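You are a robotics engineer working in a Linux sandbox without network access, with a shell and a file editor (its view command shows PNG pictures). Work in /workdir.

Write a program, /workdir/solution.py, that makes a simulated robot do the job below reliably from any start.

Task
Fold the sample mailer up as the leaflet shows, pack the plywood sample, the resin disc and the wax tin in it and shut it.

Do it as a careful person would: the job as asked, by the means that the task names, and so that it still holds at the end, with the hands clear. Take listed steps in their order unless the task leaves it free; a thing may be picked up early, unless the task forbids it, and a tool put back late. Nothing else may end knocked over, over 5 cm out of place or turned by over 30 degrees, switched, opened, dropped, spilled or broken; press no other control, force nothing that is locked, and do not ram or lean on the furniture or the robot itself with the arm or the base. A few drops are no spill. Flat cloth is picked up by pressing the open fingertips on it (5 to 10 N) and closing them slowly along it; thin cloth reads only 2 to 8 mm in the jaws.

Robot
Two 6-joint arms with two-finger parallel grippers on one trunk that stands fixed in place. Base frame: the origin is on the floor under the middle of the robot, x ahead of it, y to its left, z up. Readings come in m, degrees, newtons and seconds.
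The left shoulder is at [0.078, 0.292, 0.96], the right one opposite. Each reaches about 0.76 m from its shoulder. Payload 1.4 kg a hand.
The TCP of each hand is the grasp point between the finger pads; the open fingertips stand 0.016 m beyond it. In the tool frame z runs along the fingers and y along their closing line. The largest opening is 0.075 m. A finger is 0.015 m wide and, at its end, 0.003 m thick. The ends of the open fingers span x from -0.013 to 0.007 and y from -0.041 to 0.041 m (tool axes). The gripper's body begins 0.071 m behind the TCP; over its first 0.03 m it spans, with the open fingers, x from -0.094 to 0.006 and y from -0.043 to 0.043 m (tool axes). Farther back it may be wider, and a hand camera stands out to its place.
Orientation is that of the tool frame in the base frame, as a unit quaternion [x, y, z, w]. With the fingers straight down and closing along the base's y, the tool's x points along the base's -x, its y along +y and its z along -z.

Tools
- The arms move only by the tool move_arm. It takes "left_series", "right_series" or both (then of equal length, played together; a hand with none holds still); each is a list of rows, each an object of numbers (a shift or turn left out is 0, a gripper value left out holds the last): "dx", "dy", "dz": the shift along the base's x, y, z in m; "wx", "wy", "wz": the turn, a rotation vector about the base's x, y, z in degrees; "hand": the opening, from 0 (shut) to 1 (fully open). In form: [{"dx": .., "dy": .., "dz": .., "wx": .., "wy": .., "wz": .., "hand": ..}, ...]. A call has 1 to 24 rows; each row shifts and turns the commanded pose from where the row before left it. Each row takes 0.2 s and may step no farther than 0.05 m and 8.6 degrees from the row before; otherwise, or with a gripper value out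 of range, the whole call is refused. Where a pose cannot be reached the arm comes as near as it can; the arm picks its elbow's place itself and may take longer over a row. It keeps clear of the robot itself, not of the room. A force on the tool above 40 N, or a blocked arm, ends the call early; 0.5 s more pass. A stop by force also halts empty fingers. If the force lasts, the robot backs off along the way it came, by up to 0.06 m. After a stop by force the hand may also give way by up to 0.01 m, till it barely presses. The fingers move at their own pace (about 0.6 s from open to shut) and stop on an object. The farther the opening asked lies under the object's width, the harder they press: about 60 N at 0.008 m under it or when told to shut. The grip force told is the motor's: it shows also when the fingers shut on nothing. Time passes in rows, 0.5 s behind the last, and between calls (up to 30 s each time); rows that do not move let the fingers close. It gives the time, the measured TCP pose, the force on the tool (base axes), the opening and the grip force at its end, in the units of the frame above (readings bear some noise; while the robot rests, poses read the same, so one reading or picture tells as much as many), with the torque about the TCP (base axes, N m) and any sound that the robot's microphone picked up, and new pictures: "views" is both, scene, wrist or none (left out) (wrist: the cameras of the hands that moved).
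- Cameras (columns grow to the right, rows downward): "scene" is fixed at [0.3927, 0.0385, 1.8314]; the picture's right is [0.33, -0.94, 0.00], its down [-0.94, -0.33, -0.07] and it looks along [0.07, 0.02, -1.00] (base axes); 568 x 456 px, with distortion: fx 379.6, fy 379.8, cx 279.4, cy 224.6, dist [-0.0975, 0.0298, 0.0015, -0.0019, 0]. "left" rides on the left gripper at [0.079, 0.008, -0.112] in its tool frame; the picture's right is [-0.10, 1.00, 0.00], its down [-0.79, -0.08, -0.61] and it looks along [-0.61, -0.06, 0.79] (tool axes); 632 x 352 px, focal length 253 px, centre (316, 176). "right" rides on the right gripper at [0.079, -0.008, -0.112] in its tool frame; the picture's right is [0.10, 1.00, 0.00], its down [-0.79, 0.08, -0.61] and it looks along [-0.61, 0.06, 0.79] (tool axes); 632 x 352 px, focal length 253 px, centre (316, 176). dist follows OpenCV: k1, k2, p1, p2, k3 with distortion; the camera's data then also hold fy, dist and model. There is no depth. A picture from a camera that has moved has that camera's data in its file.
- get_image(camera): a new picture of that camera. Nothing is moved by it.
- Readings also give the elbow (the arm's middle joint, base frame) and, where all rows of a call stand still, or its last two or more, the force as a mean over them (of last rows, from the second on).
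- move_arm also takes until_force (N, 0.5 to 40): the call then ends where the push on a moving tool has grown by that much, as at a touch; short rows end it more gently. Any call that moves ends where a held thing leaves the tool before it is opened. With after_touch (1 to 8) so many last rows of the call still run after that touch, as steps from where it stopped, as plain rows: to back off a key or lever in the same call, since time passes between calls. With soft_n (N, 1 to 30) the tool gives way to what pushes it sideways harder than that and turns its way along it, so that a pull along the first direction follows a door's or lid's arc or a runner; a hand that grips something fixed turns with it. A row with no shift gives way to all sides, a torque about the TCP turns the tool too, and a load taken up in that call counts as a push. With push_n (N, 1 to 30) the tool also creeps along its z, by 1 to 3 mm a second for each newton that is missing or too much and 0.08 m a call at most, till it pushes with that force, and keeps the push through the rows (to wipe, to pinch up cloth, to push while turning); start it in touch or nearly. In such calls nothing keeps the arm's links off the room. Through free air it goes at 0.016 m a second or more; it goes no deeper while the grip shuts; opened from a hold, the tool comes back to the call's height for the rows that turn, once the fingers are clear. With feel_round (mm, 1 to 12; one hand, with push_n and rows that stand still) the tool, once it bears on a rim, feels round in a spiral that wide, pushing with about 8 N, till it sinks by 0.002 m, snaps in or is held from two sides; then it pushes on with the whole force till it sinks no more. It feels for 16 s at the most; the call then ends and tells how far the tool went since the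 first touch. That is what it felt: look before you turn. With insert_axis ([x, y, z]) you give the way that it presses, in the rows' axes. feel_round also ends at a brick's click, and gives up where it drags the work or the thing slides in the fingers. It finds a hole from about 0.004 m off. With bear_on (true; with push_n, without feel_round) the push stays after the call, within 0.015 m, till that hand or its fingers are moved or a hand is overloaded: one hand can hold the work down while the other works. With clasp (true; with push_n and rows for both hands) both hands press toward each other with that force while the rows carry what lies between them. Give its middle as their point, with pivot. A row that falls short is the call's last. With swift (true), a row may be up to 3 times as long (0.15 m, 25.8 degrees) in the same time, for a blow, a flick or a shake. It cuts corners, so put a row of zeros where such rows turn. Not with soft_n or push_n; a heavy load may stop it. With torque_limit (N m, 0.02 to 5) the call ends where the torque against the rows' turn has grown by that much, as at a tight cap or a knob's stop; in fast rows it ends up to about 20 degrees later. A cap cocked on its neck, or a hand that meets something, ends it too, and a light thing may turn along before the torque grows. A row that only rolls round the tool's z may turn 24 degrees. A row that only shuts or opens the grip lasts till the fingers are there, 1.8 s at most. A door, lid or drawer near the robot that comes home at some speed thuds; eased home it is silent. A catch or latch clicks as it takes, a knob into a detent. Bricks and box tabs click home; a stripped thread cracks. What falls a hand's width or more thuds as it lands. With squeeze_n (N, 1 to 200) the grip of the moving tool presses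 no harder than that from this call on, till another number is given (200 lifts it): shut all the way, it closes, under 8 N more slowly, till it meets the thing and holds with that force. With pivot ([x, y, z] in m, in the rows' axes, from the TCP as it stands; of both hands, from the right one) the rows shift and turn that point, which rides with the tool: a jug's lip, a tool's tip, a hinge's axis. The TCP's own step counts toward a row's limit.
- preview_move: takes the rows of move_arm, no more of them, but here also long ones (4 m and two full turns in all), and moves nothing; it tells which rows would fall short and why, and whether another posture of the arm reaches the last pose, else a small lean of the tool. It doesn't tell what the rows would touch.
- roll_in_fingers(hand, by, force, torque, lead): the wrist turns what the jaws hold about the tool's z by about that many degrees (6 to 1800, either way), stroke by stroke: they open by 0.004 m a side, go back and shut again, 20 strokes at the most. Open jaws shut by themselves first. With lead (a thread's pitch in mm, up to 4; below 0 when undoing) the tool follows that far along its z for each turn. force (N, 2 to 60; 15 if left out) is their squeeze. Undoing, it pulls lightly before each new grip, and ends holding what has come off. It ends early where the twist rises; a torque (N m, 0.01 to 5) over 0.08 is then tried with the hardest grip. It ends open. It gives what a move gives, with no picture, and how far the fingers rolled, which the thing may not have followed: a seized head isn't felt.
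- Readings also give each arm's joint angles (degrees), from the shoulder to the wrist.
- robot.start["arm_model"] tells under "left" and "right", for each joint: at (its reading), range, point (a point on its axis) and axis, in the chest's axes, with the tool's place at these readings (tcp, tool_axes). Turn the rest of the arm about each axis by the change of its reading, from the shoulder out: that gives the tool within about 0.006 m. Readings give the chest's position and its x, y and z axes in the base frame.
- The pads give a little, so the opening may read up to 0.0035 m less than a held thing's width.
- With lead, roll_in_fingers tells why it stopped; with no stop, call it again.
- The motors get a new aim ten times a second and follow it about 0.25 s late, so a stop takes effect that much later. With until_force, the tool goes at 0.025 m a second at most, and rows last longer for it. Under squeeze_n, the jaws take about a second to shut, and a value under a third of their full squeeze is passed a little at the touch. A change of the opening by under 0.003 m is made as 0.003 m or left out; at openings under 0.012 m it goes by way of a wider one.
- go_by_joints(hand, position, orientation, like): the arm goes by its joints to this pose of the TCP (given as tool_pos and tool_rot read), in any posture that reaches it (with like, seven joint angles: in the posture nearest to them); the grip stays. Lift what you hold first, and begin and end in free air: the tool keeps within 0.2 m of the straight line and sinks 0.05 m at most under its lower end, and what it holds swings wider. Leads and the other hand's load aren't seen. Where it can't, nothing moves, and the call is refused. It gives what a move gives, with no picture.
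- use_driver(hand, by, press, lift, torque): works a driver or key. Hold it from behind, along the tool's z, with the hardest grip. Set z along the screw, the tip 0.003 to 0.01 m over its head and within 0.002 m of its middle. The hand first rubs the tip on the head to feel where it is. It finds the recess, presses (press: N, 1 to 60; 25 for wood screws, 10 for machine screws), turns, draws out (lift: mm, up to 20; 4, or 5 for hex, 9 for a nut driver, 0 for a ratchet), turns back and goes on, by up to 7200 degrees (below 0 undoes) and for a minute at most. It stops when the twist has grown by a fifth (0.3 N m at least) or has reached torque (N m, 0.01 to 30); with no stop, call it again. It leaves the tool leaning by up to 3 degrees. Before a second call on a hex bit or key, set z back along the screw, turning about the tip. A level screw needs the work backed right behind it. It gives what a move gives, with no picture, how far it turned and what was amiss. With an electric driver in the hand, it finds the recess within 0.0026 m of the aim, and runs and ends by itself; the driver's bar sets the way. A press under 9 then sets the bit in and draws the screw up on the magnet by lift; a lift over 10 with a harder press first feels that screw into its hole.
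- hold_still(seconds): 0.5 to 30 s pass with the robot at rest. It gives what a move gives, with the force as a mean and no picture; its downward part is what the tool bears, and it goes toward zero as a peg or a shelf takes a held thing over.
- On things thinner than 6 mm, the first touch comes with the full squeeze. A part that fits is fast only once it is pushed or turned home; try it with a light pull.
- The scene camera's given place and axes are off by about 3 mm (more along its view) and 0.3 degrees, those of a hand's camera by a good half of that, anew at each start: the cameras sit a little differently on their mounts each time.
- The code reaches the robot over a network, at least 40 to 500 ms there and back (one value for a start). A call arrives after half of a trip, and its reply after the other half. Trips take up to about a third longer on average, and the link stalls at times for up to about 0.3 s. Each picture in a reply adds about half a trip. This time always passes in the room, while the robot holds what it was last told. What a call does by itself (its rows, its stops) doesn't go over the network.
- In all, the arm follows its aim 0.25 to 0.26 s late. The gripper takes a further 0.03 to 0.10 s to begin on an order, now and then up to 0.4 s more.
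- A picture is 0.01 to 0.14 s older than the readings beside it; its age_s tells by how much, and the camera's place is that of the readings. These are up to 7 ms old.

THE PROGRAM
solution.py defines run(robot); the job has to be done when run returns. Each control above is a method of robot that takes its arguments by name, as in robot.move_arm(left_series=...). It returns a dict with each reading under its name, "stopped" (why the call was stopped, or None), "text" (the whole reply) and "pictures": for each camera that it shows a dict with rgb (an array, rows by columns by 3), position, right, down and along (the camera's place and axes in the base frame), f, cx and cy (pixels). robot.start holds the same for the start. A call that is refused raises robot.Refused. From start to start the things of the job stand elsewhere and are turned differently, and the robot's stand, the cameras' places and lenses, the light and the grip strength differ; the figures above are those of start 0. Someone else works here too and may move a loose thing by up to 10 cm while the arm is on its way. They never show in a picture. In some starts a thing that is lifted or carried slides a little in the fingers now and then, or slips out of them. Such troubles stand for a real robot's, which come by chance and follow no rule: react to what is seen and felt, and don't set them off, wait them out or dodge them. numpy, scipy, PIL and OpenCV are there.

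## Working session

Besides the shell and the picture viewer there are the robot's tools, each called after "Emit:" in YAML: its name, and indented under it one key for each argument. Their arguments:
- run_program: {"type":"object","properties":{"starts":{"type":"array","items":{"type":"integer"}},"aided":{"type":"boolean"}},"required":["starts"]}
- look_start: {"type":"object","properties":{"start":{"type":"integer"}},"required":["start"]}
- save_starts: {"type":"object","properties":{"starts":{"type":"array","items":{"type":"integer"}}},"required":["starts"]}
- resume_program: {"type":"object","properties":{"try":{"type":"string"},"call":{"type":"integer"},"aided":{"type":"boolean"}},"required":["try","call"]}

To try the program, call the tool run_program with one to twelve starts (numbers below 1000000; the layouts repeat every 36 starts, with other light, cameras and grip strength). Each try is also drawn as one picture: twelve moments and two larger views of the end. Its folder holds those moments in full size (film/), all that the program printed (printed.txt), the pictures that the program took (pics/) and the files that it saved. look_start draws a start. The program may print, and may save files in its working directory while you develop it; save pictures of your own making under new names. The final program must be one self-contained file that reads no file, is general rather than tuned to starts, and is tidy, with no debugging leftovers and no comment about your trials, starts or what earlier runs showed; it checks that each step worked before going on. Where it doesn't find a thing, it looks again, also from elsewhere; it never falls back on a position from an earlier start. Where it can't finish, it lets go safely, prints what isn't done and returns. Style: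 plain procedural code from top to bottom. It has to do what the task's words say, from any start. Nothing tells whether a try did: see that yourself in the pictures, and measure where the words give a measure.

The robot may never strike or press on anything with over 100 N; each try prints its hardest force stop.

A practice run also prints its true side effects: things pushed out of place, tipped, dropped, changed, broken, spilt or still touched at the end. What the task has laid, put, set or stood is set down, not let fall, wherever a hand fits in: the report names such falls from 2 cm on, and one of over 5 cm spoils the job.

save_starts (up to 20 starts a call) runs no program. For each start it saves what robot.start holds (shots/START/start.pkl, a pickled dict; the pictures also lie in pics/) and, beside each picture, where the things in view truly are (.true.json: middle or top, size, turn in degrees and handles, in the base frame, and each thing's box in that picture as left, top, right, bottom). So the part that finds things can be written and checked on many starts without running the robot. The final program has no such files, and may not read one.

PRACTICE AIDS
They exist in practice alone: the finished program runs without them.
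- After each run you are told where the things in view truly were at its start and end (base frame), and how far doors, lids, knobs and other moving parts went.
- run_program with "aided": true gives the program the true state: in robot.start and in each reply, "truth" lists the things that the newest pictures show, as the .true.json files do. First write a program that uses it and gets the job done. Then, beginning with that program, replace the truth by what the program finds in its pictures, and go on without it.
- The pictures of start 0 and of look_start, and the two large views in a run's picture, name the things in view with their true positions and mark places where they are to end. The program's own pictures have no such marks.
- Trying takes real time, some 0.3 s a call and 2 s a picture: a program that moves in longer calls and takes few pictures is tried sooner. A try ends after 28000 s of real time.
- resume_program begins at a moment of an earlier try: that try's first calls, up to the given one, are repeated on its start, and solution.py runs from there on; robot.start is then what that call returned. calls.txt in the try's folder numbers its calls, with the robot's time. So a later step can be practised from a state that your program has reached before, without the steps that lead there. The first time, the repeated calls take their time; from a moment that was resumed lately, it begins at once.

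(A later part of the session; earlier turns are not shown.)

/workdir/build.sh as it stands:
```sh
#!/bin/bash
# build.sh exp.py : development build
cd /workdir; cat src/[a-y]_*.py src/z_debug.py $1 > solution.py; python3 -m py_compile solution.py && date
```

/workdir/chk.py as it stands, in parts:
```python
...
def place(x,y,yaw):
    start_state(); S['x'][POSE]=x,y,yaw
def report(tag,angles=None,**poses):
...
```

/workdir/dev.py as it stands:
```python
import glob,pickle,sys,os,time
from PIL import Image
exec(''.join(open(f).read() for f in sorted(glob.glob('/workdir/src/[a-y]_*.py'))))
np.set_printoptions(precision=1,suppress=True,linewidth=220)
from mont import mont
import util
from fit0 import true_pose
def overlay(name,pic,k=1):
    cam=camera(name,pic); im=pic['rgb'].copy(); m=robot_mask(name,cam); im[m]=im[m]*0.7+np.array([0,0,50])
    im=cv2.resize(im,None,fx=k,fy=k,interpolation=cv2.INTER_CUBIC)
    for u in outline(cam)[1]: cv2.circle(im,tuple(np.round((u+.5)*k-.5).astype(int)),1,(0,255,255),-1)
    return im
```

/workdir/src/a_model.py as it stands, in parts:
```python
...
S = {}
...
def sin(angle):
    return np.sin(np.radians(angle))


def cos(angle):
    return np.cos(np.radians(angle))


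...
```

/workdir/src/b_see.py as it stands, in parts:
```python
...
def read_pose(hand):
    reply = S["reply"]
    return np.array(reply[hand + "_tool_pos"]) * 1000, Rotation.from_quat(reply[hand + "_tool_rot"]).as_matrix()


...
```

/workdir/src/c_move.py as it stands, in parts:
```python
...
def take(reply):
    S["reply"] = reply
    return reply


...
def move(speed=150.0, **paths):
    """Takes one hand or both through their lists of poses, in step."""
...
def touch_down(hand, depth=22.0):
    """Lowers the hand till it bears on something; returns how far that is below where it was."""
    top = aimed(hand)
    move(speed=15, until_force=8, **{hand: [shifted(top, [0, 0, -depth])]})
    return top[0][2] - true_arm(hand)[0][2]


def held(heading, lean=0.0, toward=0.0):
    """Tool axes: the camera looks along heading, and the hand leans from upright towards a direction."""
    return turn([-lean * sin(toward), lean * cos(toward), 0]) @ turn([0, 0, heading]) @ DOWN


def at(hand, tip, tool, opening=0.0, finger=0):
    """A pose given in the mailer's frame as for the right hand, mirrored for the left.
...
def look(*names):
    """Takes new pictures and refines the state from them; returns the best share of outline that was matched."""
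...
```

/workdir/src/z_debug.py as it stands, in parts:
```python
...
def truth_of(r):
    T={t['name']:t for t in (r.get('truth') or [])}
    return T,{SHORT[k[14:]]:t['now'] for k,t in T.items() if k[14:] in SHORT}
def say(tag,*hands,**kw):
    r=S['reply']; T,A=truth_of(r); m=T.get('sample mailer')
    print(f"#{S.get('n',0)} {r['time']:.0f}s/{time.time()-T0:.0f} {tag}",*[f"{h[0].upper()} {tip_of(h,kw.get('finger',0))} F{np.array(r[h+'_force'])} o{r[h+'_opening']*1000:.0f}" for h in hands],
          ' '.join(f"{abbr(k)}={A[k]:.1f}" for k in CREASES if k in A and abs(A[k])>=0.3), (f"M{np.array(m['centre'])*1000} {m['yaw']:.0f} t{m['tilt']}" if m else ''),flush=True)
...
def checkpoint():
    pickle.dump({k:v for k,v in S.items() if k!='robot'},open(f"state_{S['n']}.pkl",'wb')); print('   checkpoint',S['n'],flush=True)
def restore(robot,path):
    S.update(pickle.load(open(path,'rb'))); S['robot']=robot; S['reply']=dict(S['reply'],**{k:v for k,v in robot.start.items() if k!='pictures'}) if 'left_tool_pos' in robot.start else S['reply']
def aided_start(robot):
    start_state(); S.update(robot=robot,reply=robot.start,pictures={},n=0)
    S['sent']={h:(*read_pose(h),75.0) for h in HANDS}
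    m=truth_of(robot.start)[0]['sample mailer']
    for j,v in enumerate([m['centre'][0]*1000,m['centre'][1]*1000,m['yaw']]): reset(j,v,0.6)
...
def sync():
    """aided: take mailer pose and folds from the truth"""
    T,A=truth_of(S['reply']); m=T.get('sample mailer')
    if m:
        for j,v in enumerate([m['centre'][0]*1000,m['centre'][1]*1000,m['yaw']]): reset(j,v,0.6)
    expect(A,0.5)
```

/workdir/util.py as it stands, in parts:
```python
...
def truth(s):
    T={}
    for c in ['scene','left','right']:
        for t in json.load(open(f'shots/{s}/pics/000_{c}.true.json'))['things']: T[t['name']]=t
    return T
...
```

Emit:
resume_program:
  try: "022_start14"
  call: 10
  aided: true

```text
start 14: the program ran to its end; ended at 36 s after 15 calls; force stops 0; side effects: sample box is still touched; picture: runs/023_start14/film.png
truly, at the start (base frame, m): sample mailer middle [0.392, 0.031, 0.741], turned -15.0 degrees; plywood sample middle [0.258, -0.121, 0.749], turned 162.0 degrees; sample mailer inside top [0.393, 0.035, 0.743], turned -15.0 degrees; resin disc middle [0.347, -0.128, 0.748], turned -135.0 degrees; wax tin middle [0.319, 0.36, 0.749], turned -34.0 degrees; sample mailer left lid wing middle [0.326, 0.203, 0.741], turned to 0.0 degrees (shut 90.0, open 0.0); sample mailer left back ear middle [0.3, 0.133, 0.741], turned to 0.0 degrees (shut 90.0, open 0.0); sample mailer lid middle [0.43, 0.176, 0.741], turned to -0.0 degrees (shut 90.0, open 0.0); sample mailer tuck flap middle [0.449, 0.244, 0.741], turned to -0.0 degrees (shut 90.0, open 0.0); sample mailer back wall middle [0.411, 0.104, 0.741], turned to -0.0 degrees (shut 90.0, open 0.0); sample mailer left outer wall middle [0.268, 0.065, 0.741], turned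 to -0.0 degrees (shut 90.0, open 0.0); sample mailer left wall top middle [0.237, 0.073, 0.741], turned to -0.0 degrees (shut 90.0, open 0.0); sample mailer left inner wall middle [0.207, 0.081, 0.741], turned to -0.0 degrees (shut 90.0, open 0.0); sample mailer left front ear middle [0.261, -0.01, 0.741], turned to -0.0 degrees (shut 90.0, open 0.0); sample mailer right lid wing middle [0.535, 0.147, 0.741], turned to 0.0 degrees (shut 90.0, open 0.0); sample mailer front wall middle [0.372, -0.041, 0.741], turned to 0.0 degrees (shut 90.0, open 0.0)
truly, at the end (base frame, m): sample mailer middle [0.391, 0.03, 0.741], turned -15.0 degrees; plywood sample middle [0.258, -0.121, 0.749], turned 162.0 degrees; sample mailer inside top [0.392, 0.033, 0.743], turned -15.0 degrees; resin disc middle [0.347, -0.128, 0.748], turned -135.0 degrees; wax tin middle [0.319, 0.36, 0.749], turned -34.0 degrees; sample mailer front wall middle [0.371, -0.043, 0.741], turned to 0.0 degrees (shut 90.0, open 0.0); sample mailer back wall middle [0.411, 0.103, 0.741], turned to 0.0 degrees (shut 90.0, open 0.0); sample mailer right front ear middle [0.483, -0.072, 0.742], turned to 0.0 degrees (shut 90.0, open 0.0); sample mailer right outer wall middle [0.514, -0.004, 0.742], turned to 0.0 degrees (shut 90.0, open 0.0); sample mailer right back ear middle [0.521, 0.071, 0.742], turned to 0.0 degrees (shut 90.0, open 0.0); sample mailer right wall top middle [0.545, -0.012, 0.742], turned to -0.0 degrees (shut 90.0, open 0.0); sample mailer left front ear middle [0.261, -0.012, 0.742], turned to 0.0 degrees (shut 90.0, open 0.0); sample mailer lid middle [0.43, 0.174, 0.742], turned to -0.0 degrees (shut 90.0, open 0.0); sample mailer right inner wall middle [0.576, -0.021, 0.742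], turned to -0.0 degrees (shut 90.0, open 0.0); sample mailer right lid wing middle [0.534, 0.145, 0.741], turned to 0.0 degrees (shut 90.0, open 0.0); sample mailer left outer wall middle [0.268, 0.063, 0.742], turned to 0.0 degrees (shut 90.0, open 0.0)
truly, parts that move: sample mailer left lid wing turns from 90 (shut) to 0 (open) degrees: 0 at the start, 0 to 0 on the way, 0 at the end; sample mailer left back ear turns from 90 (shut) to 0 (open) degrees: 0 at the start, 0 to 0 on the way, 0 at the end; sample mailer lid turns from 90 (shut) to 0 (open) degrees: -0 at the start, -0 to -0 on the way, -0 at the end; sample mailer tuck flap turns from 90 (shut) to 0 (open) degrees: -0 at the start, -0 to -0 on the way, -0 at the end; sample mailer back wall turns from 90 (shut) to 0 (open) degrees: -0 at the start, -0 to -0 on the way, 0 at the end; sample mailer left outer wall turns from 90 (shut) to 0 (open) degrees: -0 at the start, -0 to -0 on the way, 0 at the end; sample mailer left wall top turns from 90 (shut) to 0 (open) degrees: -0 at the start, -0 to -0 on the way, -0 at the end; sample mailer left inner wall turns from 90 (shut) to 0 (open) degrees: -0 at the start, -0 to -0 on the way, -0 at the end
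#11 15s/24 push 18 R [  29.1 -101.5    2.5] F[-2.9 -6.2  2.3] o50 L [-29.6  -3.3   2.2] F[-1.5  8.1 14.1] o0  M[391.  31. 741.] -15 t0
#12 16s/25 up R [ 30.4 -90.8  24.3] F[ 1.  -0.1 -1.4] o50 front=0.4 M[391.  31. 741.] -15 t0
#13 17s/27 free R [  29.6 -115.9   26.7] F[ 4.3  2.5 -1.2] o50 front=0.4 M[391.  31. 741.] -15 t0
#16 22s/38 push 24 R [  29. -101.    4.] F[ -3.1 -10.2   3.6] o50 L [-29.5  -3.7   2.3] F[ 3.5  5.2 14.3] o0 front=2.7 M[391.  30. 741.] -15 t0
#17 23s/42 up R [ 28.8 -84.   23.6] F[-1.  -1.4 -1.5] o50  M[391.  30. 741.] -15 t0
#18 25s/45 free R [  28.9 -114.2   25.9] F[ 4.3  2.3 -1.3] o50  M[391.  30. 741.] -15 t0
#21 30s/56 push 30 R [  28.1 -100.8    4.4] F[ -2.1 -11.6   7.9] o50 L [-29.2  -4.3   2. ] F[ 1.4  7.8 15.1] o0 front=3.2 M[391.  30. 741.] -15 t0
#22 31s/59 up R [ 28.4 -79.4  22.8] F[ 3.4  0.9 -1.9] o50  M[391.  30. 741.] -15 t0
#23 32s/63 free R [  28.  -113.6   26.1] F[ 0.1  0.2 -1.2] o50  M[391.  30. 741.] -15 t0
```

```bash
cd /workdir
cat util.py | head -30; cat top.py | head -30; python3 - <<'EOF'
import util
for s in range(36):
    T=util.truth(s)
    if isinstance(T,list): T={t['name']:t for t in T}
    m=T['sample mailer']; f=lambda n:tuple(round(v*1000) for v in T[n]['centre'][:2]) if n in T else None
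    print(s,f('sample mailer'),m['yaw'],f('plywood sample'),f('resin disc'),f('wax tin'))
EOF
```

```text
import json,pickle,numpy as np,cv2
from PIL import Image
def truth(s):
    T={}
    for c in ['scene','left','right']:
        for t in json.load(open(f'shots/{s}/pics/000_{c}.true.json'))['things']: T[t['name']]=t
    return T
def start(s): return pickle.load(open(f'shots/{s}/start.pkl','rb'))
def project(cam,P):
    P=np.asarray(P,float); d=P-np.array(cam['position'])
    z=d@np.array(cam['along']); x=d@np.array(cam['right'])/z; y=d@np.array(cam['down'])/z
    if cam.get('dist') is not None:
        k1,k2,p1,p2,k3=cam['dist']; r2=x*x+y*y; g=1+k1*r2+k2*r2**2+k3*r2**3
        x,y=x*g+2*p1*x*y+p2*(r2+2*x*x),y*g+p1*(r2+2*y*y)+2*p2*x*y
    return np.stack([cam['f']*x+cam['cx'],cam.get('fy',cam['f'])*y+cam['cy']],-1)
def rect(cam,c,yaw,xr,yr,res,z=0.743):
    xs=np.arange(xr[0],xr[1],res); ys=np.arange(yr[1],yr[0],-res)
    X,Y=np.meshgrid(xs,ys); a=np.radians(yaw)
    P=np.stack([c[0]+X*np.cos(a)-Y*np.sin(a),c[1]+X*np.sin(a)+Y*np.cos(a),np.full_like(X,z)],-1)
    uv=project(cam,P).astype(np.float32)
    return cv2.remap(cam['rgb'],uv[...,0],uv[...,1],cv2.INTER_CUBIC)
import util,cv2,numpy as np,sys
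from PIL import Image
def top(cam,res=0.004,z=0.74):
    xs=np.arange(0.95,0.05,-res); ys=np.arange(0.65,-0.65,-res)
    X,Y=np.meshgrid(xs,ys,indexing='ij')
    uv=util.project(cam,np.stack([X,Y,np.full_like(X,z)],-1)).astype(np.float32)
    im=cv2.remap(cam['rgb'],uv[...,0],uv[...,1],cv2.INTER_AREA)
    for x in (0.2,0.4,0.6,0.8): cv2.line(im,(0,int((0.95-x)/res)),(999,int((0.95-x)/res)),(0,200,255) if x!=0.4 else (255,0,0),1)
    for y in (-0.3,0,0.3): cv2.line(im,(int((0.65-y)/res),0),(int((0.65-y)/res),999),(0,200,255),1)
    return im
if __name__=='__main__':
  ims=[]
  for s in range(36):
    im=top(util.start(s)['pictures']['scene']); cv2.putText(im,str(s),(3,15),0,0.5,(255,255,0),1); ims.append(im)
  Image.fromarray(np.vstack([np.hstack(ims[i:i+6]) for i in range(0,36,6)])).save('v/a.png')
0 (485, 105) -11.0 (366, -74) (378, -205) (426, 418)
1 (420, 87) -91.0 (500, -90) (323, -116) (495, 360)
2 (434, 43) 145.0 (482, -216) (543, -298) (396, 320)
3 (315, 242) -143.0 (308, -160) (554, 16) (340, 456)
4 (355, 135) -102.0 (463, -236) (385, -92) (328, 432)
5 (472, -44) -69.0 (647, -245) (371, -272) (526, 275)
6 (434, 168) -115.0 (483, -231) (453, -59) (508, 465)
7 (392, 149) 164.0 (346, -206) (506, -222) (302, 323)
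8 (445, 69) 40.0 (393, -259) (488, -186) (483, 430)
9 (448, 101) -99.0 (486, -219) (349, -80) (432, 445)
10 (499, 103) 24.0 (321, -169) (443, -191) (509, 484)
11 (270, 80) -65.0 (373, -242) (564, -9) (357, 343)
12 (410, 75) -158.0 (284, -331) (325, -234) (298, 228)
13 (384, 75) -78.0 (401, -325) (643, -57) (464, 295)
14 (392, 31) -15.0 (258, -121) (347, -128) (319, 360)
15 (393, 75) -89.0 (452, -227) (531, -104) (273, 337)
16 (340, 67) 134.0 (381, -150) (481, -192) (302, 326)
17 (541, 167) 113.0 (544, -222) (579, -127) (481, 420)
18 (422, 82) -45.0 (304, -176) (402, -172) (310, 343)
19 (374, 14) -62.0 (359, -231) (596, -116) (599, 298)
20 (457, 90) -173.0 (303, -169) (253, -94) (316, 389)
21 (375, 155) 88.0 (468, -105) (535, -206) (272, 456)
22 (457, 131) -131.0 (496, -246) (603, -153) (393, 393)
23 (416, 91) -86.0 (376, -173) (436, -302) (250, 316)
24 (365, 74) -101.0 (468, -169) (562, -133) (417, 427)
25 (485, 85) -124.0 (451, -179) (324, -281) (370, 357)
26 (431, 157) -117.0 (293, -169) (413, -153) (345, 452)
27 (358, 69) 104.0 (393, -270) (278, -392) (223, 306)
28 (559, 89) 81.0 (400, -311) (256, 12) (319, 415)
29 (398, -69) 20.0 (451, -318) (558, -273) (326, 298)
30 (362, 96) -79.0 (400, -255) (489, -114) (237, 300)
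31 (402, 49) -43.0 (529, -174) (420, -160) (400, 371)
32 (399, 161) -78.0 (448, -187) (569, -98) (544, 437)
33 (399, 128) -70.0 (455, -244) (412, -139) (368, 415)
34 (335, 129) -105.0 (350, -168) (458, -176) (410, 427)
35 (571, 182) 110.0 (702, -190) (579, -193) (532, 460)
```

```bash
cd /workdir; cat > exp.py <<'EOF'
OTHER={'left':'right','right':'left'}
def bear(hand,n=14):
    take(S['robot'].move_arm(**{hand+'_series':[{}]*5},push_n=n,bear_on=True)); S['sent'][hand]=(*read_pose(hand),S['sent'][hand][2]); say('bear',hand)
def trial(hand,crease,L,y,top,names):
    T=held(90,5,0); P=lambda r,z:at(hand,(crease+r,y,z),T,60,-1)
    move(**{hand:[P(L+6,30)]}); look(hand)
    for push in (8,12,16,21):
        move(**{hand:[P(L+5,9)]}); z0=9-touch_down(hand)
        move(speed=40,**{hand:[P(L+5,z0),P(L-push,z0)]}); say(f'push {push} z0={z0:.1f}',hand,finger=-1)
        move(speed=250,**{hand:[P((L-push)*cos(a)-a*L/1500,z0+(L-push/2)*sin(a)) for a in np.arange(1,top/ (36 if L<60 else 16)+.5)*(36 if L<60 else 16)]}); say('up',hand,finger=-1)
        move(speed=100,**{hand:[P(L+8,L*sin(top))]}); say('free',hand,finger=-1)
        A=truth_of(S['reply'])[1]
        if sum(A.get(hand+' '+n,0) for n in names)>7: break
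    sync(); move(**{hand:[P(L+8,90)]})
def experiment(robot):
    aided_start(robot); S['edge']=190
    H=held(45,28,0); T=held(90,5,0)
    move(left=[at('left',(140,160,130),T,60)],right=[at('right',(60,80,130),H,50)]); look('left','right')
    move(left=[at('left',(120,160,60),T,60)],right=[at('right',(35,112,30),H,0)]); look('left','right')
    move(right=[at('right',(30,112,8),H,0)]); bear('right')
    trial('left',87,48.5,160,36,['wing'])
    move(right=[at('right',(30,112,30),H,0),at('right',(0,0,30),H,0),at('right',(-20,0,8),H,0)]); bear('right')
    trial('left',98.2,120.8,0,32,['outer','top','inner'])
    checkpoint()
EOF
./build.sh exp.py; cat > k2.py <<'EOF'
exec(open('chk.py').read())
for p in ((393,75,-89),(384,75,-78),(362,96,-79),(365,74,-101),(416,91,-86)):
    place(*p); H=held(45,28,0); T=held(90,5,0)
    report(str(p),left=at('left',(120,160,10),T,60,-1),right=at('right',(30,112,2),H,0))
    report('  ',left=at('left',(140,160,130),T,60,-1),right=at('right',(60,80,130),H,0))
    report('  ',left=at('left',(180,0,60),T,60,-1),right=at('right',(-20,0,2),H,0))
EOF
python3 k2.py
```

```text
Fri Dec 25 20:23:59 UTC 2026
(393, 75, -89): L m-2(j3) R m29(j3) hands 83 finger-body
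  : L m-5(j4) R m32(j4) hands 140 finger-body
  : L m43(j4) R m33(j6) hands 99 finger-cam
(384, 75, -78): L m27(j4) R m-2(j3) hands 83 finger-body
  : L m5(j4) R m14(j4) hands 140 finger-body
  : L m48(j4) R m44(j6) hands 99 finger-cam
(362, 96, -79): L m33(j4) R m2(j3) hands 83 finger-body
  : L m13(j4) R m24(j4) hands 140 finger-body
  : L m50(j4) R m39(j6) hands 99 finger-cam
(365, 74, -101): L m-2(j3) R m32(j6) hands 83 finger-body
  : L m-5(j4) R m33(j6) hands 140 finger-body
  : L m41(j4) R m18(j6) hands 99 finger-cam
(416, 91, -86): L m-2(j3) R m-2(j3) hands 83 finger-body
  : L m-5(j4) R m12(j3) hands 140 finger-body
  : L m41(j4) R m36(j6) hands 99 finger-cam
```

```bash
cd /workdir
sed -i 's/H=held(45,28,0); T=held(90,5,0)/H=held(120,24,-45); T=held(90,16,-72)/; s/T=held(90,5,0); P=/T=held(90,16,-72) if L<60 else held(90,5,0); P=/' exp.py k2.py; sed -i 's/(140,160,130)/(140,150,110)/' exp.py k2.py; ./build.sh exp.py; python3 k2.py
```

```text
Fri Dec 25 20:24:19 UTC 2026
(393, 75, -89): L m49(j4) R m38(j3) hands 28 finger-body
  : L m34(j4) R m41(j4) hands 83 body-body
  : L m54(j3) R m64(j3) hands 34 finger-body
(384, 75, -78): L m57(j4) R m28(j3) hands 28 finger-body
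  : L m42(j4) R m36(j4) hands 83 body-body
  : L m44(j3) R m66(j2) hands 34 finger-body
(362, 96, -79): L m61(j4) R m33(j3) hands 28 finger-body
  : L m45(j4) R m38(j4) hands 83 body-body
  : L m39(j3) R m65(j2) hands 34 finger-body
(365, 74, -101): L m48(j4) R m62(j3) hands 28 finger-body
  : L m33(j4) R m49(j4) hands 83 body-body
  : L m56(j3) R m67(j4) hands 34 finger-body
(416, 91, -86): L m44(j3) R m-2(j3) hands 28 finger-body
  : L m31(j4) R m26(j3) hands 83 body-body
  : L m57(j3) R m52(j3) hands 34 finger-body
```

Emit:
run_program:
  starts: [15,13,30]
  aided: true

```text
start 15: the program ran to its end; ended at 62 s after 51 calls; force stops 0; side effects: sample box is still touched; picture: runs/024_start15/film.png
truly, at the start (base frame, m): sample mailer middle [0.393, 0.075, 0.741], turned -89.0 degrees; plywood sample middle [0.452, -0.227, 0.749], turned -45.0 degrees; sample mailer inside top [0.397, 0.075, 0.743], turned -89.0 degrees; resin disc middle [0.531, -0.104, 0.748], turned 92.0 degrees; wax tin middle [0.273, 0.337, 0.749], turned 83.0 degrees; sample mailer right front ear middle [0.32, -0.041, 0.741], turned to -0.0 degrees (shut 90.0, open 0.0); sample mailer left front ear middle [0.318, 0.189, 0.741], turned to -0.0 degrees (shut 90.0, open 0.0); sample mailer left outer wall middle [0.392, 0.202, 0.741], turned to -0.0 degrees (shut 90.0, open 0.0); sample mailer right outer wall middle [0.394, -0.053, 0.741], turned to -0.0 degrees (shut 90.0, open 0.0); sample mailer right wall top middle [0.395, -0.085, 0.741], turned to -0.0 degrees (shut 90.0, open 0.0); sample mailer left wall top middle [0.392, 0.235, 0.741], turned to -0.0 degrees (shut 90.0, open 0.0); sample mailer right inner wall middle [0.395, -0.116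, 0.741], turned to -0.0 degrees (shut 90.0, open 0.0); sample mailer front wall middle [0.318, 0.074, 0.741], turned to 0.0 degrees (shut 90.0, open 0.0); sample mailer left inner wall middle [0.391, 0.266, 0.741], turned to -0.0 degrees (shut 90.0, open 0.0); sample mailer left back ear middle [0.466, 0.191, 0.741], turned to 0.0 degrees (shut 90.0, open 0.0); sample mailer back wall middle [0.469, 0.076, 0.741], turned to -0.0 degrees (shut 90.0, open 0.0)
truly, at the end (base frame, m): sample mailer middle [0.395, 0.078, 0.741], turned -89.0 degrees; plywood sample middle [0.452, -0.227, 0.749], turned -45.0 degrees; sample mailer inside top [0.399, 0.078, 0.743], turned -89.0 degrees; resin disc middle [0.531, -0.104, 0.748], turned 92.0 degrees; wax tin middle [0.273, 0.337, 0.749], turned 83.0 degrees; sample mailer front wall middle [0.32, 0.077, 0.742], turned to 0.4 degrees (shut 90.0, open 0.0); sample mailer back wall middle [0.471, 0.078, 0.741], turned to 0.0 degrees (shut 90.0, open 0.0); sample mailer left inner wall middle [0.393, 0.268, 0.751], turned to -0.1 degrees (shut 90.0, open 0.0); sample mailer left wall top middle [0.394, 0.237, 0.743], turned to 15.5 degrees (shut 90.0, open 0.0); sample mailer left outer wall middle [0.394, 0.205, 0.742], turned to 0.2 degrees (shut 90.0, open 0.0); sample mailer left front ear middle [0.32, 0.192, 0.742], turned to 0.0 degrees (shut 90.0, open 0.0); sample mailer left back ear middle [0.468, 0.193, 0.742], turned to 0.1 degrees (shut 90.0, open 0.0); sample mailer right outer wall middle [0.396, -0.05, 0.742], turned to 0.0 degrees (shut 90.0, open 0.0); sample mailer right front ear middle [0.322, -0.038, 0.742], turned to 0.0 degrees (shut 90.0, open 0.0); sample mailer right back ear middle [0.47, -0.037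, 0.742], turned to 0.3 degrees (shut 90.0, open 0.0); sample mailer lid middle [0.545, 0.079, 0.742], turned to 0.5 degrees (shut 90.0, open 0.0)
truly, parts that move: sample mailer right front ear turns from 90 (shut) to 0 (open) degrees: -0 at the start, -0 to 0.1 on the way, 0 at the end; sample mailer left front ear turns from 90 (shut) to 0 (open) degrees: -0 at the start, -0 to -0 on the way, 0 at the end; sample mailer left outer wall turns from 90 (shut) to 0 (open) degrees: -0 at the start, -0 to 10.6 on the way, 0.2 at the end; sample mailer right outer wall turns from 90 (shut) to 0 (open) degrees: -0 at the start, -0 to -0 on the way, 0 at the end; sample mailer right wall top turns from 90 (shut) to 0 (open) degrees: -0 at the start, -0 to -0 on the way, -0 at the end; sample mailer left wall top turns from 90 (shut) to 0 (open) degrees: -0 at the start, -1.2 to 39.7 on the way, 15.5 at the end; sample mailer right inner wall turns from 90 (shut) to 0 (open) degrees: -0 at the start, -0 to -0 on the way, -0 at the end; sample mailer front wall turns from 90 (shut) to 0 (open) degrees: 0 at the start, 0 to 0.4 on the way, 0.4 at the end
 t0
#14 14s/28 up L [120.3 159.7  26.7] F[-6.   2.  -0.5] o60 LW=1.3 RBE=0.3 M[394.  75. 742.] -89 t0
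#15 15s/30 free L [143.3 159.7  26.5] F[-6.7  1.3  1.4] o60 LW=1.3 RBE=0.3 M[394.  75. 742.] -89 t0
#18 19s/39 push 12 z0=2.3 L [130.5 159.9   2.4] F[-3.9  3.7  1.6] o60 LW=1.2 RBE=0.3 M[394.  75. 742.] -89 t0
#19 20s/41 up L [126.1 159.5  24.3] F[ 0.8  3.1 -1.9] o60 lid=1.9 LW=24.1 RBE=0.3 M[394.  75. 742.] -89 t0
#20 21s/43 free L [145.4 159.4  26. ] F[ 0.4 -0.9 -1.6] o60 lid=1.2 LW=5.9 RBE=0.3 M[394.  75. 742.] -89 t0
#23 25s/54 push 16 z0=2.6 L [129.2 159.4   2.8] F[-6.2  4.5  1.2] o60 lid=0.4 LW=7.4 RBE=0.3 M[394.  75. 742.] -89 t0
#24 26s/56 up L [122.7 159.8  23. ] F[-7.6  5.5  0.3] o60 lid=0.4 LW=31.9 RBE=0.3 M[394.  75. 742.] -89 t0
#25 27s/58 free L [142.3 158.   24. ] F[ 9.  -1.7 -0.9] o60 lid=1.2 LW=11.5 RBE=0.3 M[394.  75. 742.] -89 t0
#28 32s/68 bear R [-18.7   0.6   4.3] F[-5.7 -8.  16.4] o0 front=0.4 lid=0.5 LW=11.5 RBE=0.3 M[395.  77. 741.] -89 t0
#33 38s/83 push 8 z0=3.0 L [215.9  -0.6   3. ] F[-3.2  0.4  1.7] o60 front=0.4 lid=0.5 RBE=0.3 M[395.  77. 741.] -89 t0
#34 39s/86 up L [196.7  -1.9  62.5] F[-0.6  0.3 -2.8] o60 front=0.4 lid=0.5 RBE=0.3 M[395.  77. 741.] -89 t0
#35 40s/88 free L [230.3  -0.5  62.6] F[ 4.2  0.8 -1.5] o60 front=0.4 lid=0.5 RBE=0.3 M[395.  77. 741.] -89 t0
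#38 45s/99 push 12 z0=-0.5 L [220.3   0.8   0.2] F[-2.8  6.8  0.2] o60 front=0.4 lid=0.5 RBE=0.3 M[395.  77. 741.] -89 t0
#39 46s/101 up L [194.6   0.4  58.2] F[ 0.4  0.  -1.9] o60 front=0.4 lid=0.5 LO=1.3 LT=-1.2 LI=-1.3 RBE=0.3 M[395.  77. 741.] -89 t0
#40 47s/104 free L [227.6   0.5  62.9] F[ 2.4  0.2 -1.1] o60 front=0.4 lid=0.5 LO=1.3 LT=-1.2 LI=-1.3 RBE=0.3 M[395.  77. 741.] -89 t0
#43 52s/114 push 16 z0=0.4 L [219.6   1.1   0.8] F[0.3 7.8 5.5] o60 front=0.4 lid=0.5 LI=0.9 RBE=0.3 M[395.  78. 741.] -89 t0
#44 53s/118 up L [198.2   1.3  60.3] F[3.1 2.8 0.3] o60 front=0.4 lid=0.5 LO=10.6 LT=24.1 LI=15.0 RBE=0.3 M[395.  78. 741.] -89 t0
#45 54s/121 free L [227.9   1.7  62.7] F[ 0.1  0.1 -1.8] o60 front=0.4 lid=0.5 LT=6.0 LI=-1.6 RBE=0.3 M[395.  78. 741.] -89 t0
#48 59s/132 push 21 z0=-0.1 L [219.   -0.4   3.2] F[-2.7  8.3  3.2] o61 front=0.4 lid=0.5 LT=7.3 LI=0.6 RBE=0.3 M[395.  78. 741.] -89 t0
#49 60s/135 up L [189.2   0.   58.6] F[ 2.4  3.1 -0.7] o60 front=0.4 lid=0.5 LO=6.5 LT=39.7 LI=14.7 RBE=0.3 M[395.  78. 741.] -89 t0
#50 61s/137 free L [224.3   0.2  63.7] F[ 1.9 -0.8 -1.1] o60 front=0.4 lid=0.5 LT=15.5 RBE=0.3 M[395.  78. 741.] -89 t0
   checkpoint 51

start 13: the program ran to its end; ended at 51 s after 46 calls; force stops 0; side effects: sample box is still touched; picture: runs/024_start13/film.png
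truly, at the start (base frame, m): sample mailer middle [0.384, 0.075, 0.741], turned -78.0 degrees; plywood sample middle [0.401, -0.325, 0.749], turned -78.0 degrees; sample mailer inside top [0.388, 0.076, 0.743], turned -78.0 degrees; resin disc middle [0.643, -0.057, 0.748], turned -41.0 degrees; wax tin middle [0.464, 0.295, 0.749], turned -100.0 degrees; sample mailer left outer wall middle [0.359, 0.2, 0.741], turned to -0.0 degrees (shut 90.0, open 0.0); sample mailer left front ear middle [0.289, 0.173, 0.741], turned to -0.0 degrees (shut 90.0, open 0.0); sample mailer left wall top middle [0.352, 0.232, 0.741], turned to -0.0 degrees (shut 90.0, open 0.0); sample mailer left back ear middle [0.434, 0.203, 0.741], turned to 0.0 degrees (shut 90.0, open 0.0); sample mailer left inner wall middle [0.346, 0.263, 0.741], turned to -0.0 degrees (shut 90.0, open 0.0); sample mailer front wall middle [0.31, 0.06, 0.741], turned to 0.0 degrees (shut 90.0, open 0.0); sample mailer back wall middle [0.458, 0.09, 0.741], turned to -0.0 degrees (shut 90.0, open 0.0); sample mailer right front ear middle [0.335, -0.052, 0.741], turned to -0.0 degrees (shut 90.0, open 0.0); sample mailer left lid wing middle [0.509, 0.211, 0.741], turned to 0.0 degrees (shut 90.0, open 0.0); sample mailer right outer wall middle [0.41, -0.05, 0.741], turned to -0.0 degrees (shut 90.0, open 0.0); sample mailer lid middle [0.531, 0.105, 0.741], turned to -0.0 degrees (shut 90.0, open 0.0)
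truly, at the end (base frame, m): sample mailer middle [0.385, 0.078, 0.741], turned -79.0 degrees; plywood sample middle [0.401, -0.325, 0.749], turned -78.0 degrees; sample mailer inside top [0.389, 0.079, 0.743], turned -79.0 degrees; resin disc middle [0.643, -0.057, 0.748], turned -41.0 degrees; wax tin middle [0.464, 0.295, 0.749], turned -100.0 degrees; sample mailer front wall middle [0.312, 0.063, 0.742], turned to 0.4 degrees (shut 90.0, open 0.0); sample mailer back wall middle [0.46, 0.093, 0.742], turned to 0.0 degrees (shut 90.0, open 0.0); sample mailer left inner wall middle [0.348, 0.264, 0.749], turned to -0.0 degrees (shut 90.0, open 0.0); sample mailer left wall top middle [0.354, 0.234, 0.742], turned to 12.1 degrees (shut 90.0, open 0.0); sample mailer left outer wall middle [0.36, 0.203, 0.742], turned to 0.2 degrees (shut 90.0, open 0.0); sample mailer left front ear middle [0.29, 0.176, 0.742], turned to 0.0 degrees (shut 90.0, open 0.0); sample mailer left back ear middle [0.435, 0.205, 0.742], turned to 0.1 degrees (shut 90.0, open 0.0); sample mailer right outer wall middle [0.411, -0.047, 0.742], turned to 0.0 degrees (shut 90.0, open 0.0); sample mailer right front ear middle [0.336, -0.05, 0.742], turned to -0.0 degrees (shut 90.0, open 0.0); sample mailer right back ear middle [0.481, -0.02, 0.742], turned to 0.2 degrees (shut 90.0, open 0.0); sample mailer lid middle [0.532, 0.107, 0.742], turned to -0.0 degrees (shut 90.0, open 0.0)
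truly, parts that move: sample mailer left outer wall turns from 90 (shut) to 0 (open) degrees: -0 at the start, -0.1 to 14.6 on the way, 0.2 at the end; sample mailer left front ear turns from 90 (shut) to 0 (open) degrees: -0 at the start, -0 to -0 on the way, 0 at the end; sample mailer left wall top turns from 90 (shut) to 0 (open) degrees: -0 at the start, -0 to 34 on the way, 12.1 at the end; sample mailer left back ear turns from 90 (shut) to 0 (open) degrees: 0 at the start, 0 to 0.1 on the way, 0.1 at the end; sample mailer left inner wall turns from 90 (shut) to 0 (open) degrees: -0 at the start, -0.9 to 15 on the way, -0 at the end; sample mailer front wall turns from 90 (shut) to 0 (open) degrees: 0 at the start, 0 to 0.4 on the way, 0.4 at the end; sample mailer back wall turns from 90 (shut) to 0 (open) degrees: -0 at the start, -0 to -0 on the way, 0 at the end; sample mailer right front ear turns from 90 (shut) to 0 (open) degrees: -0 at the start, -0 to -0 on the way, -0 at the end
#8 7s/13 bear R [ 29.5 111.7   3.3] F[-6.4 -6.4 13.5] o0  M[384.  75. 742.] -78 t0
#13 12s/24 push 8 z0=1.7 L [131.8 159.7   1.8] F[-2.5  1.9  0.4] o60  M[385.  75. 742.] -78 t0
#14 12s/26 up L [120.9 160.8  24.5] F[-4.6  1.6  0.3] o60 LW=1.8 M[385.  75. 742.] -78 t0
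#15 13s/27 free L [143.2 159.   26.4] F[ 5.7 -1.7 -1.5] o60 LW=1.8 M[385.  75. 742.] -78 t0
#18 17s/35 push 12 z0=1.6 L [131.4 158.8   1.2] F[-4.4  3.8  2.1] o60 LW=1.6 M[385.  76. 742.] -78 t0
#19 18s/36 up L [125.9 159.6  23.7] F[ 0.1  3.2 -2.4] o60 LW=27.0 M[385.  76. 742.] -78 t0
#20 19s/39 free L [142.1 159.2  28.4] F[ 4.5 -1.  -0.2] o60 LW=7.5 M[385.  76. 742.] -78 t0
#23 24s/49 bear R [-16.8   2.4   4.7] F[-1.1 -4.2 17.8] o0 front=0.4 LW=7.5 M[385.  77. 741.] -79 t0
#28 29s/63 push 8 z0=1.1 L [219.2  -1.    1.3] F[-3.4  4.7  0.8] o60 front=0.4 LO=0.3 M[385.  77. 741.] -79 t0
#29 30s/65 up L [194.   -0.3  60.9] F[-0.2  1.2 -2.5] o60 front=0.4 LO=0.7 M[385.  77. 741.] -79 t0
#30 31s/67 free L [226.3   1.2  62.6] F[ 3.3 -0.3 -0.1] o60 front=0.4 LO=0.7 M[385.  77. 741.] -79 t0
#33 35s/77 push 12 z0=1.1 L [219.    0.6   1.4] F[-3.8  5.1  1.8] o60 front=0.4 LT=0.9 LI=1.1 M[385.  77. 741.] -79 t0
#34 36s/79 up L [199.4   1.1  60.3] F[ 0.8  2.9 -0.6] o60 front=0.4 LO=14.6 LT=17.2 LI=14.4 M[385.  77. 741.] -79 t0
#35 37s/81 free L [227.6  -1.4  63. ] F[ 1.9 -0.5 -0.8] o60 front=0.4 LO=0.3 LT=1.3 LI=-0.9 M[385.  77. 741.] -79 t0
#38 41s/91 push 16 z0=1.1 L [218.7  -0.2   2.5] F[-3.7  7.4  2. ] o61 front=0.4 LT=1.9 M[385.  78. 741.] -79 t0
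#39 42s/94 up L [197.1   0.   60.2] F[-0.8  3.2 -0.3] o60 front=0.4 LO=10.4 LT=24.9 LI=15.0 M[385.  78. 741.] -79 t0
#40 43s/96 free L [226.7  -0.9  62.6] F[1.9 0.  0.3] o60 front=0.4 LO=0.3 LT=6.6 LI=-0.6 M[385.  78. 741.] -79 t0
#43 48s/106 push 21 z0=1.1 L [217.7  -0.7   3.3] F[-2.3  9.   7.1] o61 front=0.4 LT=7.2 LI=1.9 M[385.  78. 741.] -79 t0
#44 48s/108 up L [190.8  -0.2  58.2] F[-0.2  2.3 -2.4] o60 front=0.4 LO=9.3 LT=34.0 LI=14.4 M[385.  78. 741.] -79 t0
#45 50s/111 free L [227.4  -1.   63.5] F[ 2.5  0.3 -0.6] o60 front=0.4 LT=12.1 M[385.  78. 741.] -79 t0
   checkpoint 46

start 30: the program ran to its end; ended at 54 s after 46 calls; force stops 0; side effects: sample box is still touched; picture: runs/024_start30/film.png
truly, at the start (base frame, m): sample mailer middle [0.362, 0.096, 0.741], turned -79.0 degrees; plywood sample middle [0.4, -0.255, 0.749], turned 89.0 degrees; sample mailer inside top [0.366, 0.096, 0.743], turned -79.0 degrees; resin disc middle [0.489, -0.114, 0.748], turned -72.0 degrees; wax tin middle [0.237, 0.3, 0.749], turned -102.0 degrees; sample mailer right front ear middle [0.313, -0.032, 0.741], turned to -0.0 degrees (shut 90.0, open 0.0); sample mailer left back ear middle [0.412, 0.223, 0.741], turned to 0.0 degrees (shut 90.0, open 0.0); sample mailer left outer wall middle [0.337, 0.221, 0.741], turned to -0.0 degrees (shut 90.0, open 0.0); sample mailer left wall top middle [0.331, 0.252, 0.741], turned to -0.0 degrees (shut 90.0, open 0.0); sample mailer right wall top middle [0.394, -0.061, 0.741], turned to -0.0 degrees (shut 90.0, open 0.0); sample mailer right outer wall middle [0.388, -0.029, 0.741], turned to -0.0 degrees (shut 90.0, open 0.0); sample mailer right inner wall middle [0.4, -0.092, 0.741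], turned to -0.0 degrees (shut 90.0, open 0.0); sample mailer left inner wall middle [0.325, 0.283, 0.741], turned to -0.0 degrees (shut 90.0, open 0.0); sample mailer left lid wing middle [0.487, 0.231, 0.741], turned to 0.0 degrees (shut 90.0, open 0.0); sample mailer back wall middle [0.437, 0.111, 0.741], turned to -0.0 degrees (shut 90.0, open 0.0); sample mailer left front ear middle [0.267, 0.194, 0.741], turned to -0.0 degrees (shut 90.0, open 0.0)
truly, at the end (base frame, m): sample mailer middle [0.364, 0.098, 0.741], turned -79.0 degrees; plywood sample middle [0.4, -0.255, 0.749], turned 89.0 degrees; sample mailer inside top [0.368, 0.099, 0.743], turned -79.0 degrees; resin disc middle [0.489, -0.114, 0.748], turned -72.0 degrees; wax tin middle [0.237, 0.3, 0.749], turned -102.0 degrees; sample mailer front wall middle [0.29, 0.083, 0.742], turned to 0.3 degrees (shut 90.0, open 0.0); sample mailer back wall middle [0.438, 0.113, 0.741], turned to 0.0 degrees (shut 90.0, open 0.0); sample mailer left inner wall middle [0.326, 0.285, 0.748], turned to 0.9 degrees (shut 90.0, open 0.0); sample mailer left wall top middle [0.332, 0.255, 0.742], turned to 9.3 degrees (shut 90.0, open 0.0); sample mailer left outer wall middle [0.339, 0.223, 0.742], turned to 0.1 degrees (shut 90.0, open 0.0); sample mailer left front ear middle [0.269, 0.196, 0.742], turned to 0.0 degrees (shut 90.0, open 0.0); sample mailer left back ear middle [0.414, 0.225, 0.742], turned to 0.2 degrees (shut 90.0, open 0.0); sample mailer right outer wall middle [0.389, -0.027, 0.742], turned to 0.0 degrees (shut 90.0, open 0.0); sample mailer right front ear middle [0.314, -0.029, 0.742], turned to 0.1 degrees (shut 90.0, open 0.0); sample mailer right back ear middle [0.459, 0.0,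 0.742], turned to 0.4 degrees (shut 90.0, open 0.0); sample mailer lid middle [0.51, 0.127, 0.742], turned to 0.5 degrees (shut 90.0, open 0.0)
truly, parts that move: sample mailer right front ear turns from 90 (shut) to 0 (open) degrees: -0 at the start, -0 to 0.1 on the way, 0.1 at the end; sample mailer left back ear turns from 90 (shut) to 0 (open) degrees: 0 at the start, 0 to 0.2 on the way, 0.2 at the end; sample mailer left outer wall turns from 90 (shut) to 0 (open) degrees: -0 at the start, -0.1 to 10.4 on the way, 0.1 at the end; sample mailer left wall top turns from 90 (shut) to 0 (open) degrees: -0 at the start, -0 to 29.9 on the way, 9.3 at the end; sample mailer right wall top turns from 90 (shut) to 0 (open) degrees: -0 at the start, -0 to -0 on the way, -0 at the end; sample mailer right outer wall turns from 90 (shut) to 0 (open) degrees: -0 at the start, -0 to -0 on the way, 0 at the end; sample mailer right inner wall turns from 90 (shut) to 0 (open) degrees: -0 at the start, -0 to -0 on the way, -0 at the end; sample mailer left inner wall turns from 90 (shut) to 0 (open) degrees: -0 at the start, -0.8 to 15.4 on the way, 0.9 at the end
#8 8s/14 bear R [ 28.9 109.7   2.9] F[-5.5 -5.3 13. ] o0  M[363.  96. 742.] -79 t0
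#13 13s/26 push 8 z0=2.8 L [130.1 160.8   3.3] F[-0.5  0.8  0.1] o60  M[363.  96. 742.] -79 t0
#14 14s/28 up L [120.5 161.2  28. ] F[ 0.7  0.8 -2.7] o60 lid=1.2 LW=-0.4 RBE=0.3 M[363.  96. 742.] -79 t0
#15 15s/30 free L [142.9 159.8  27.9] F[ 6.7 -0.8 -2.6] o60 lid=1.2 LW=-0.4 RBE=0.3 M[363.  96. 742.] -79 t0
#18 19s/39 push 12 z0=2.9 L [129.5 160.4   3.4] F[-2.2  2.9 -0.1] o60 lid=1.2 RBE=0.3 M[363.  96. 742.] -79 t0
#19 20s/41 up L [118.8 160.5  26.3] F[ 6.8 -1.5 -1.1] o60 lid=1.3 LW=2.5 RBE=0.3 M[363.  96. 742.] -79 t0
#20 21s/43 free L [141.8 158.8  26.7] F[ 2.9 -0.5 -0.9] o60 lid=1.2 LW=2.5 RBE=0.3 M[363.  96. 742.] -79 t0
#23 25s/53 push 16 z0=2.9 L [129.  159.6   2.7] F[-6.8  4.8  3.5] o60 lid=0.5 LW=3.2 RBE=0.3 M[363.  96. 742.] -79 t0
#24 26s/54 up L [124.1 159.4  25. ] F[ 0.4  4.2 -2.8] o60 lid=1.5 LW=26.9 RBE=0.3 M[363.  96. 742.] -79 t0
#25 27s/57 free L [143.  159.5  28.3] F[ 5.7 -0.3 -2.1] o60 lid=1.2 LW=7.9 RBE=0.3 M[363.  96. 742.] -79 t0
#28 31s/66 bear R [-21.4   3.6   3.2] F[-6.3 -7.6 15.2] o0 front=0.3 lid=0.5 LW=7.9 RBE=0.4 M[363.  97. 741.] -79 t0
#33 38s/81 push 8 z0=2.0 L [213.4   1.7   3.3] F[-0.5  0.6  0.7] o60 front=0.3 lid=0.5 RBE=0.4 M[363.  98. 741.] -79 t0
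#34 39s/83 up L [191.3  -0.5  65.2] F[-0.1  0.4 -3. ] o60 front=0.3 lid=0.5 RBE=0.4 M[363.  98. 741.] -79 t0
#35 40s/85 free L [227.9  -0.8  65.7] F[ 0.9 -0.1  0.2] o60 front=0.3 lid=0.5 RBE=0.4 M[363.  98. 741.] -79 t0
#38 44s/96 push 12 z0=-0.6 L [219.8   0.6   0.4] F[-3.3  5.9  1.3] o60 front=0.3 lid=0.5 LI=0.6 RBE=0.4 M[364.  98. 741.] -79 t0
#39 45s/98 up L [198.5   0.7  59.7] F[ 1.7  3.9 -1.3] o60 front=0.3 lid=0.5 LO=10.4 LT=22.6 LI=15.2 RBE=0.4 M[364.  98. 741.] -79 t0
#40 46s/101 free L [227.9  -0.1  63.4] F[ 4.2 -0.3 -1.8] o60 front=0.3 lid=0.5 LT=4.2 LI=-0.8 RBE=0.4 M[364.  98. 741.] -79 t0
#43 51s/110 push 16 z0=-0.3 L [219.1   0.3   1.1] F[0.1 9.  6.5] o60 front=0.3 lid=0.5 LT=3.8 LI=1.5 RBE=0.4 M[364.  98. 741.] -79 t0
#44 52s/113 up L [193.9   0.5  58.8] F[4.  2.3 0. ] o60 front=0.3 lid=0.5 LO=9.1 LT=29.9 LI=15.4 RBE=0.4 M[364.  98. 741.] -79 t0
#45 53s/117 free L [225.7  -1.3  62.7] F[ 0.8  0.  -1.6] o60 front=0.3 lid=0.5 LT=9.3 LI=0.9 RBE=0.4 M[364.  98. 741.] -79 t0
   checkpoint 46
```

```bash
cd /workdir
python3 - <<'EOF'
s=open('exp.py').read()
s=s[:s.index('def trial')]+'''
def experiment(robot):
    restore(robot,'/workdir/runs/024_start15/state_51.pkl'); H=held(120,24,-45)
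    move(right=[at('right',(-20,0,30),H,0),at('right',(40,112,30),H,0),at('right',(40,112,8),H,0)]); bear('right')
    T=held(90,35,-20); P=lambda r,a,T=T:at('left',(87+r*cos(a),150,3+r*sin(a)),T,0)
    move(left=[at('left',(150,150,60),T,0),P(62,1)]); look('left'); move(left=[P(42,2)],speed=40); say('under','left')
    last=0
    for a,wait in ((45,0),(60,0),(60,5),(90,0),(90,5),(120,0),(120,5),(145,0),(170,0),(170,5)):
        move(left=[P(37,b) for b in range(last,a+1,15)]+[P(37,a)],speed=80); say(f'{a}','left')
        if wait: take(robot.hold_still(seconds=wait)); say('held')
        last=int(max(0,0.55*a-25))
        move(left=[P(37,b) for b in range(a,last,-20)]+[P(37,last)],speed=120); say(f'  back','left')
    take(robot.hold_still(seconds=15)); say('wait')
'''
open('exp.py','w').write(s)
EOF
./build.sh exp.py
```

```text
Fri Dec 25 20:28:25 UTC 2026
```

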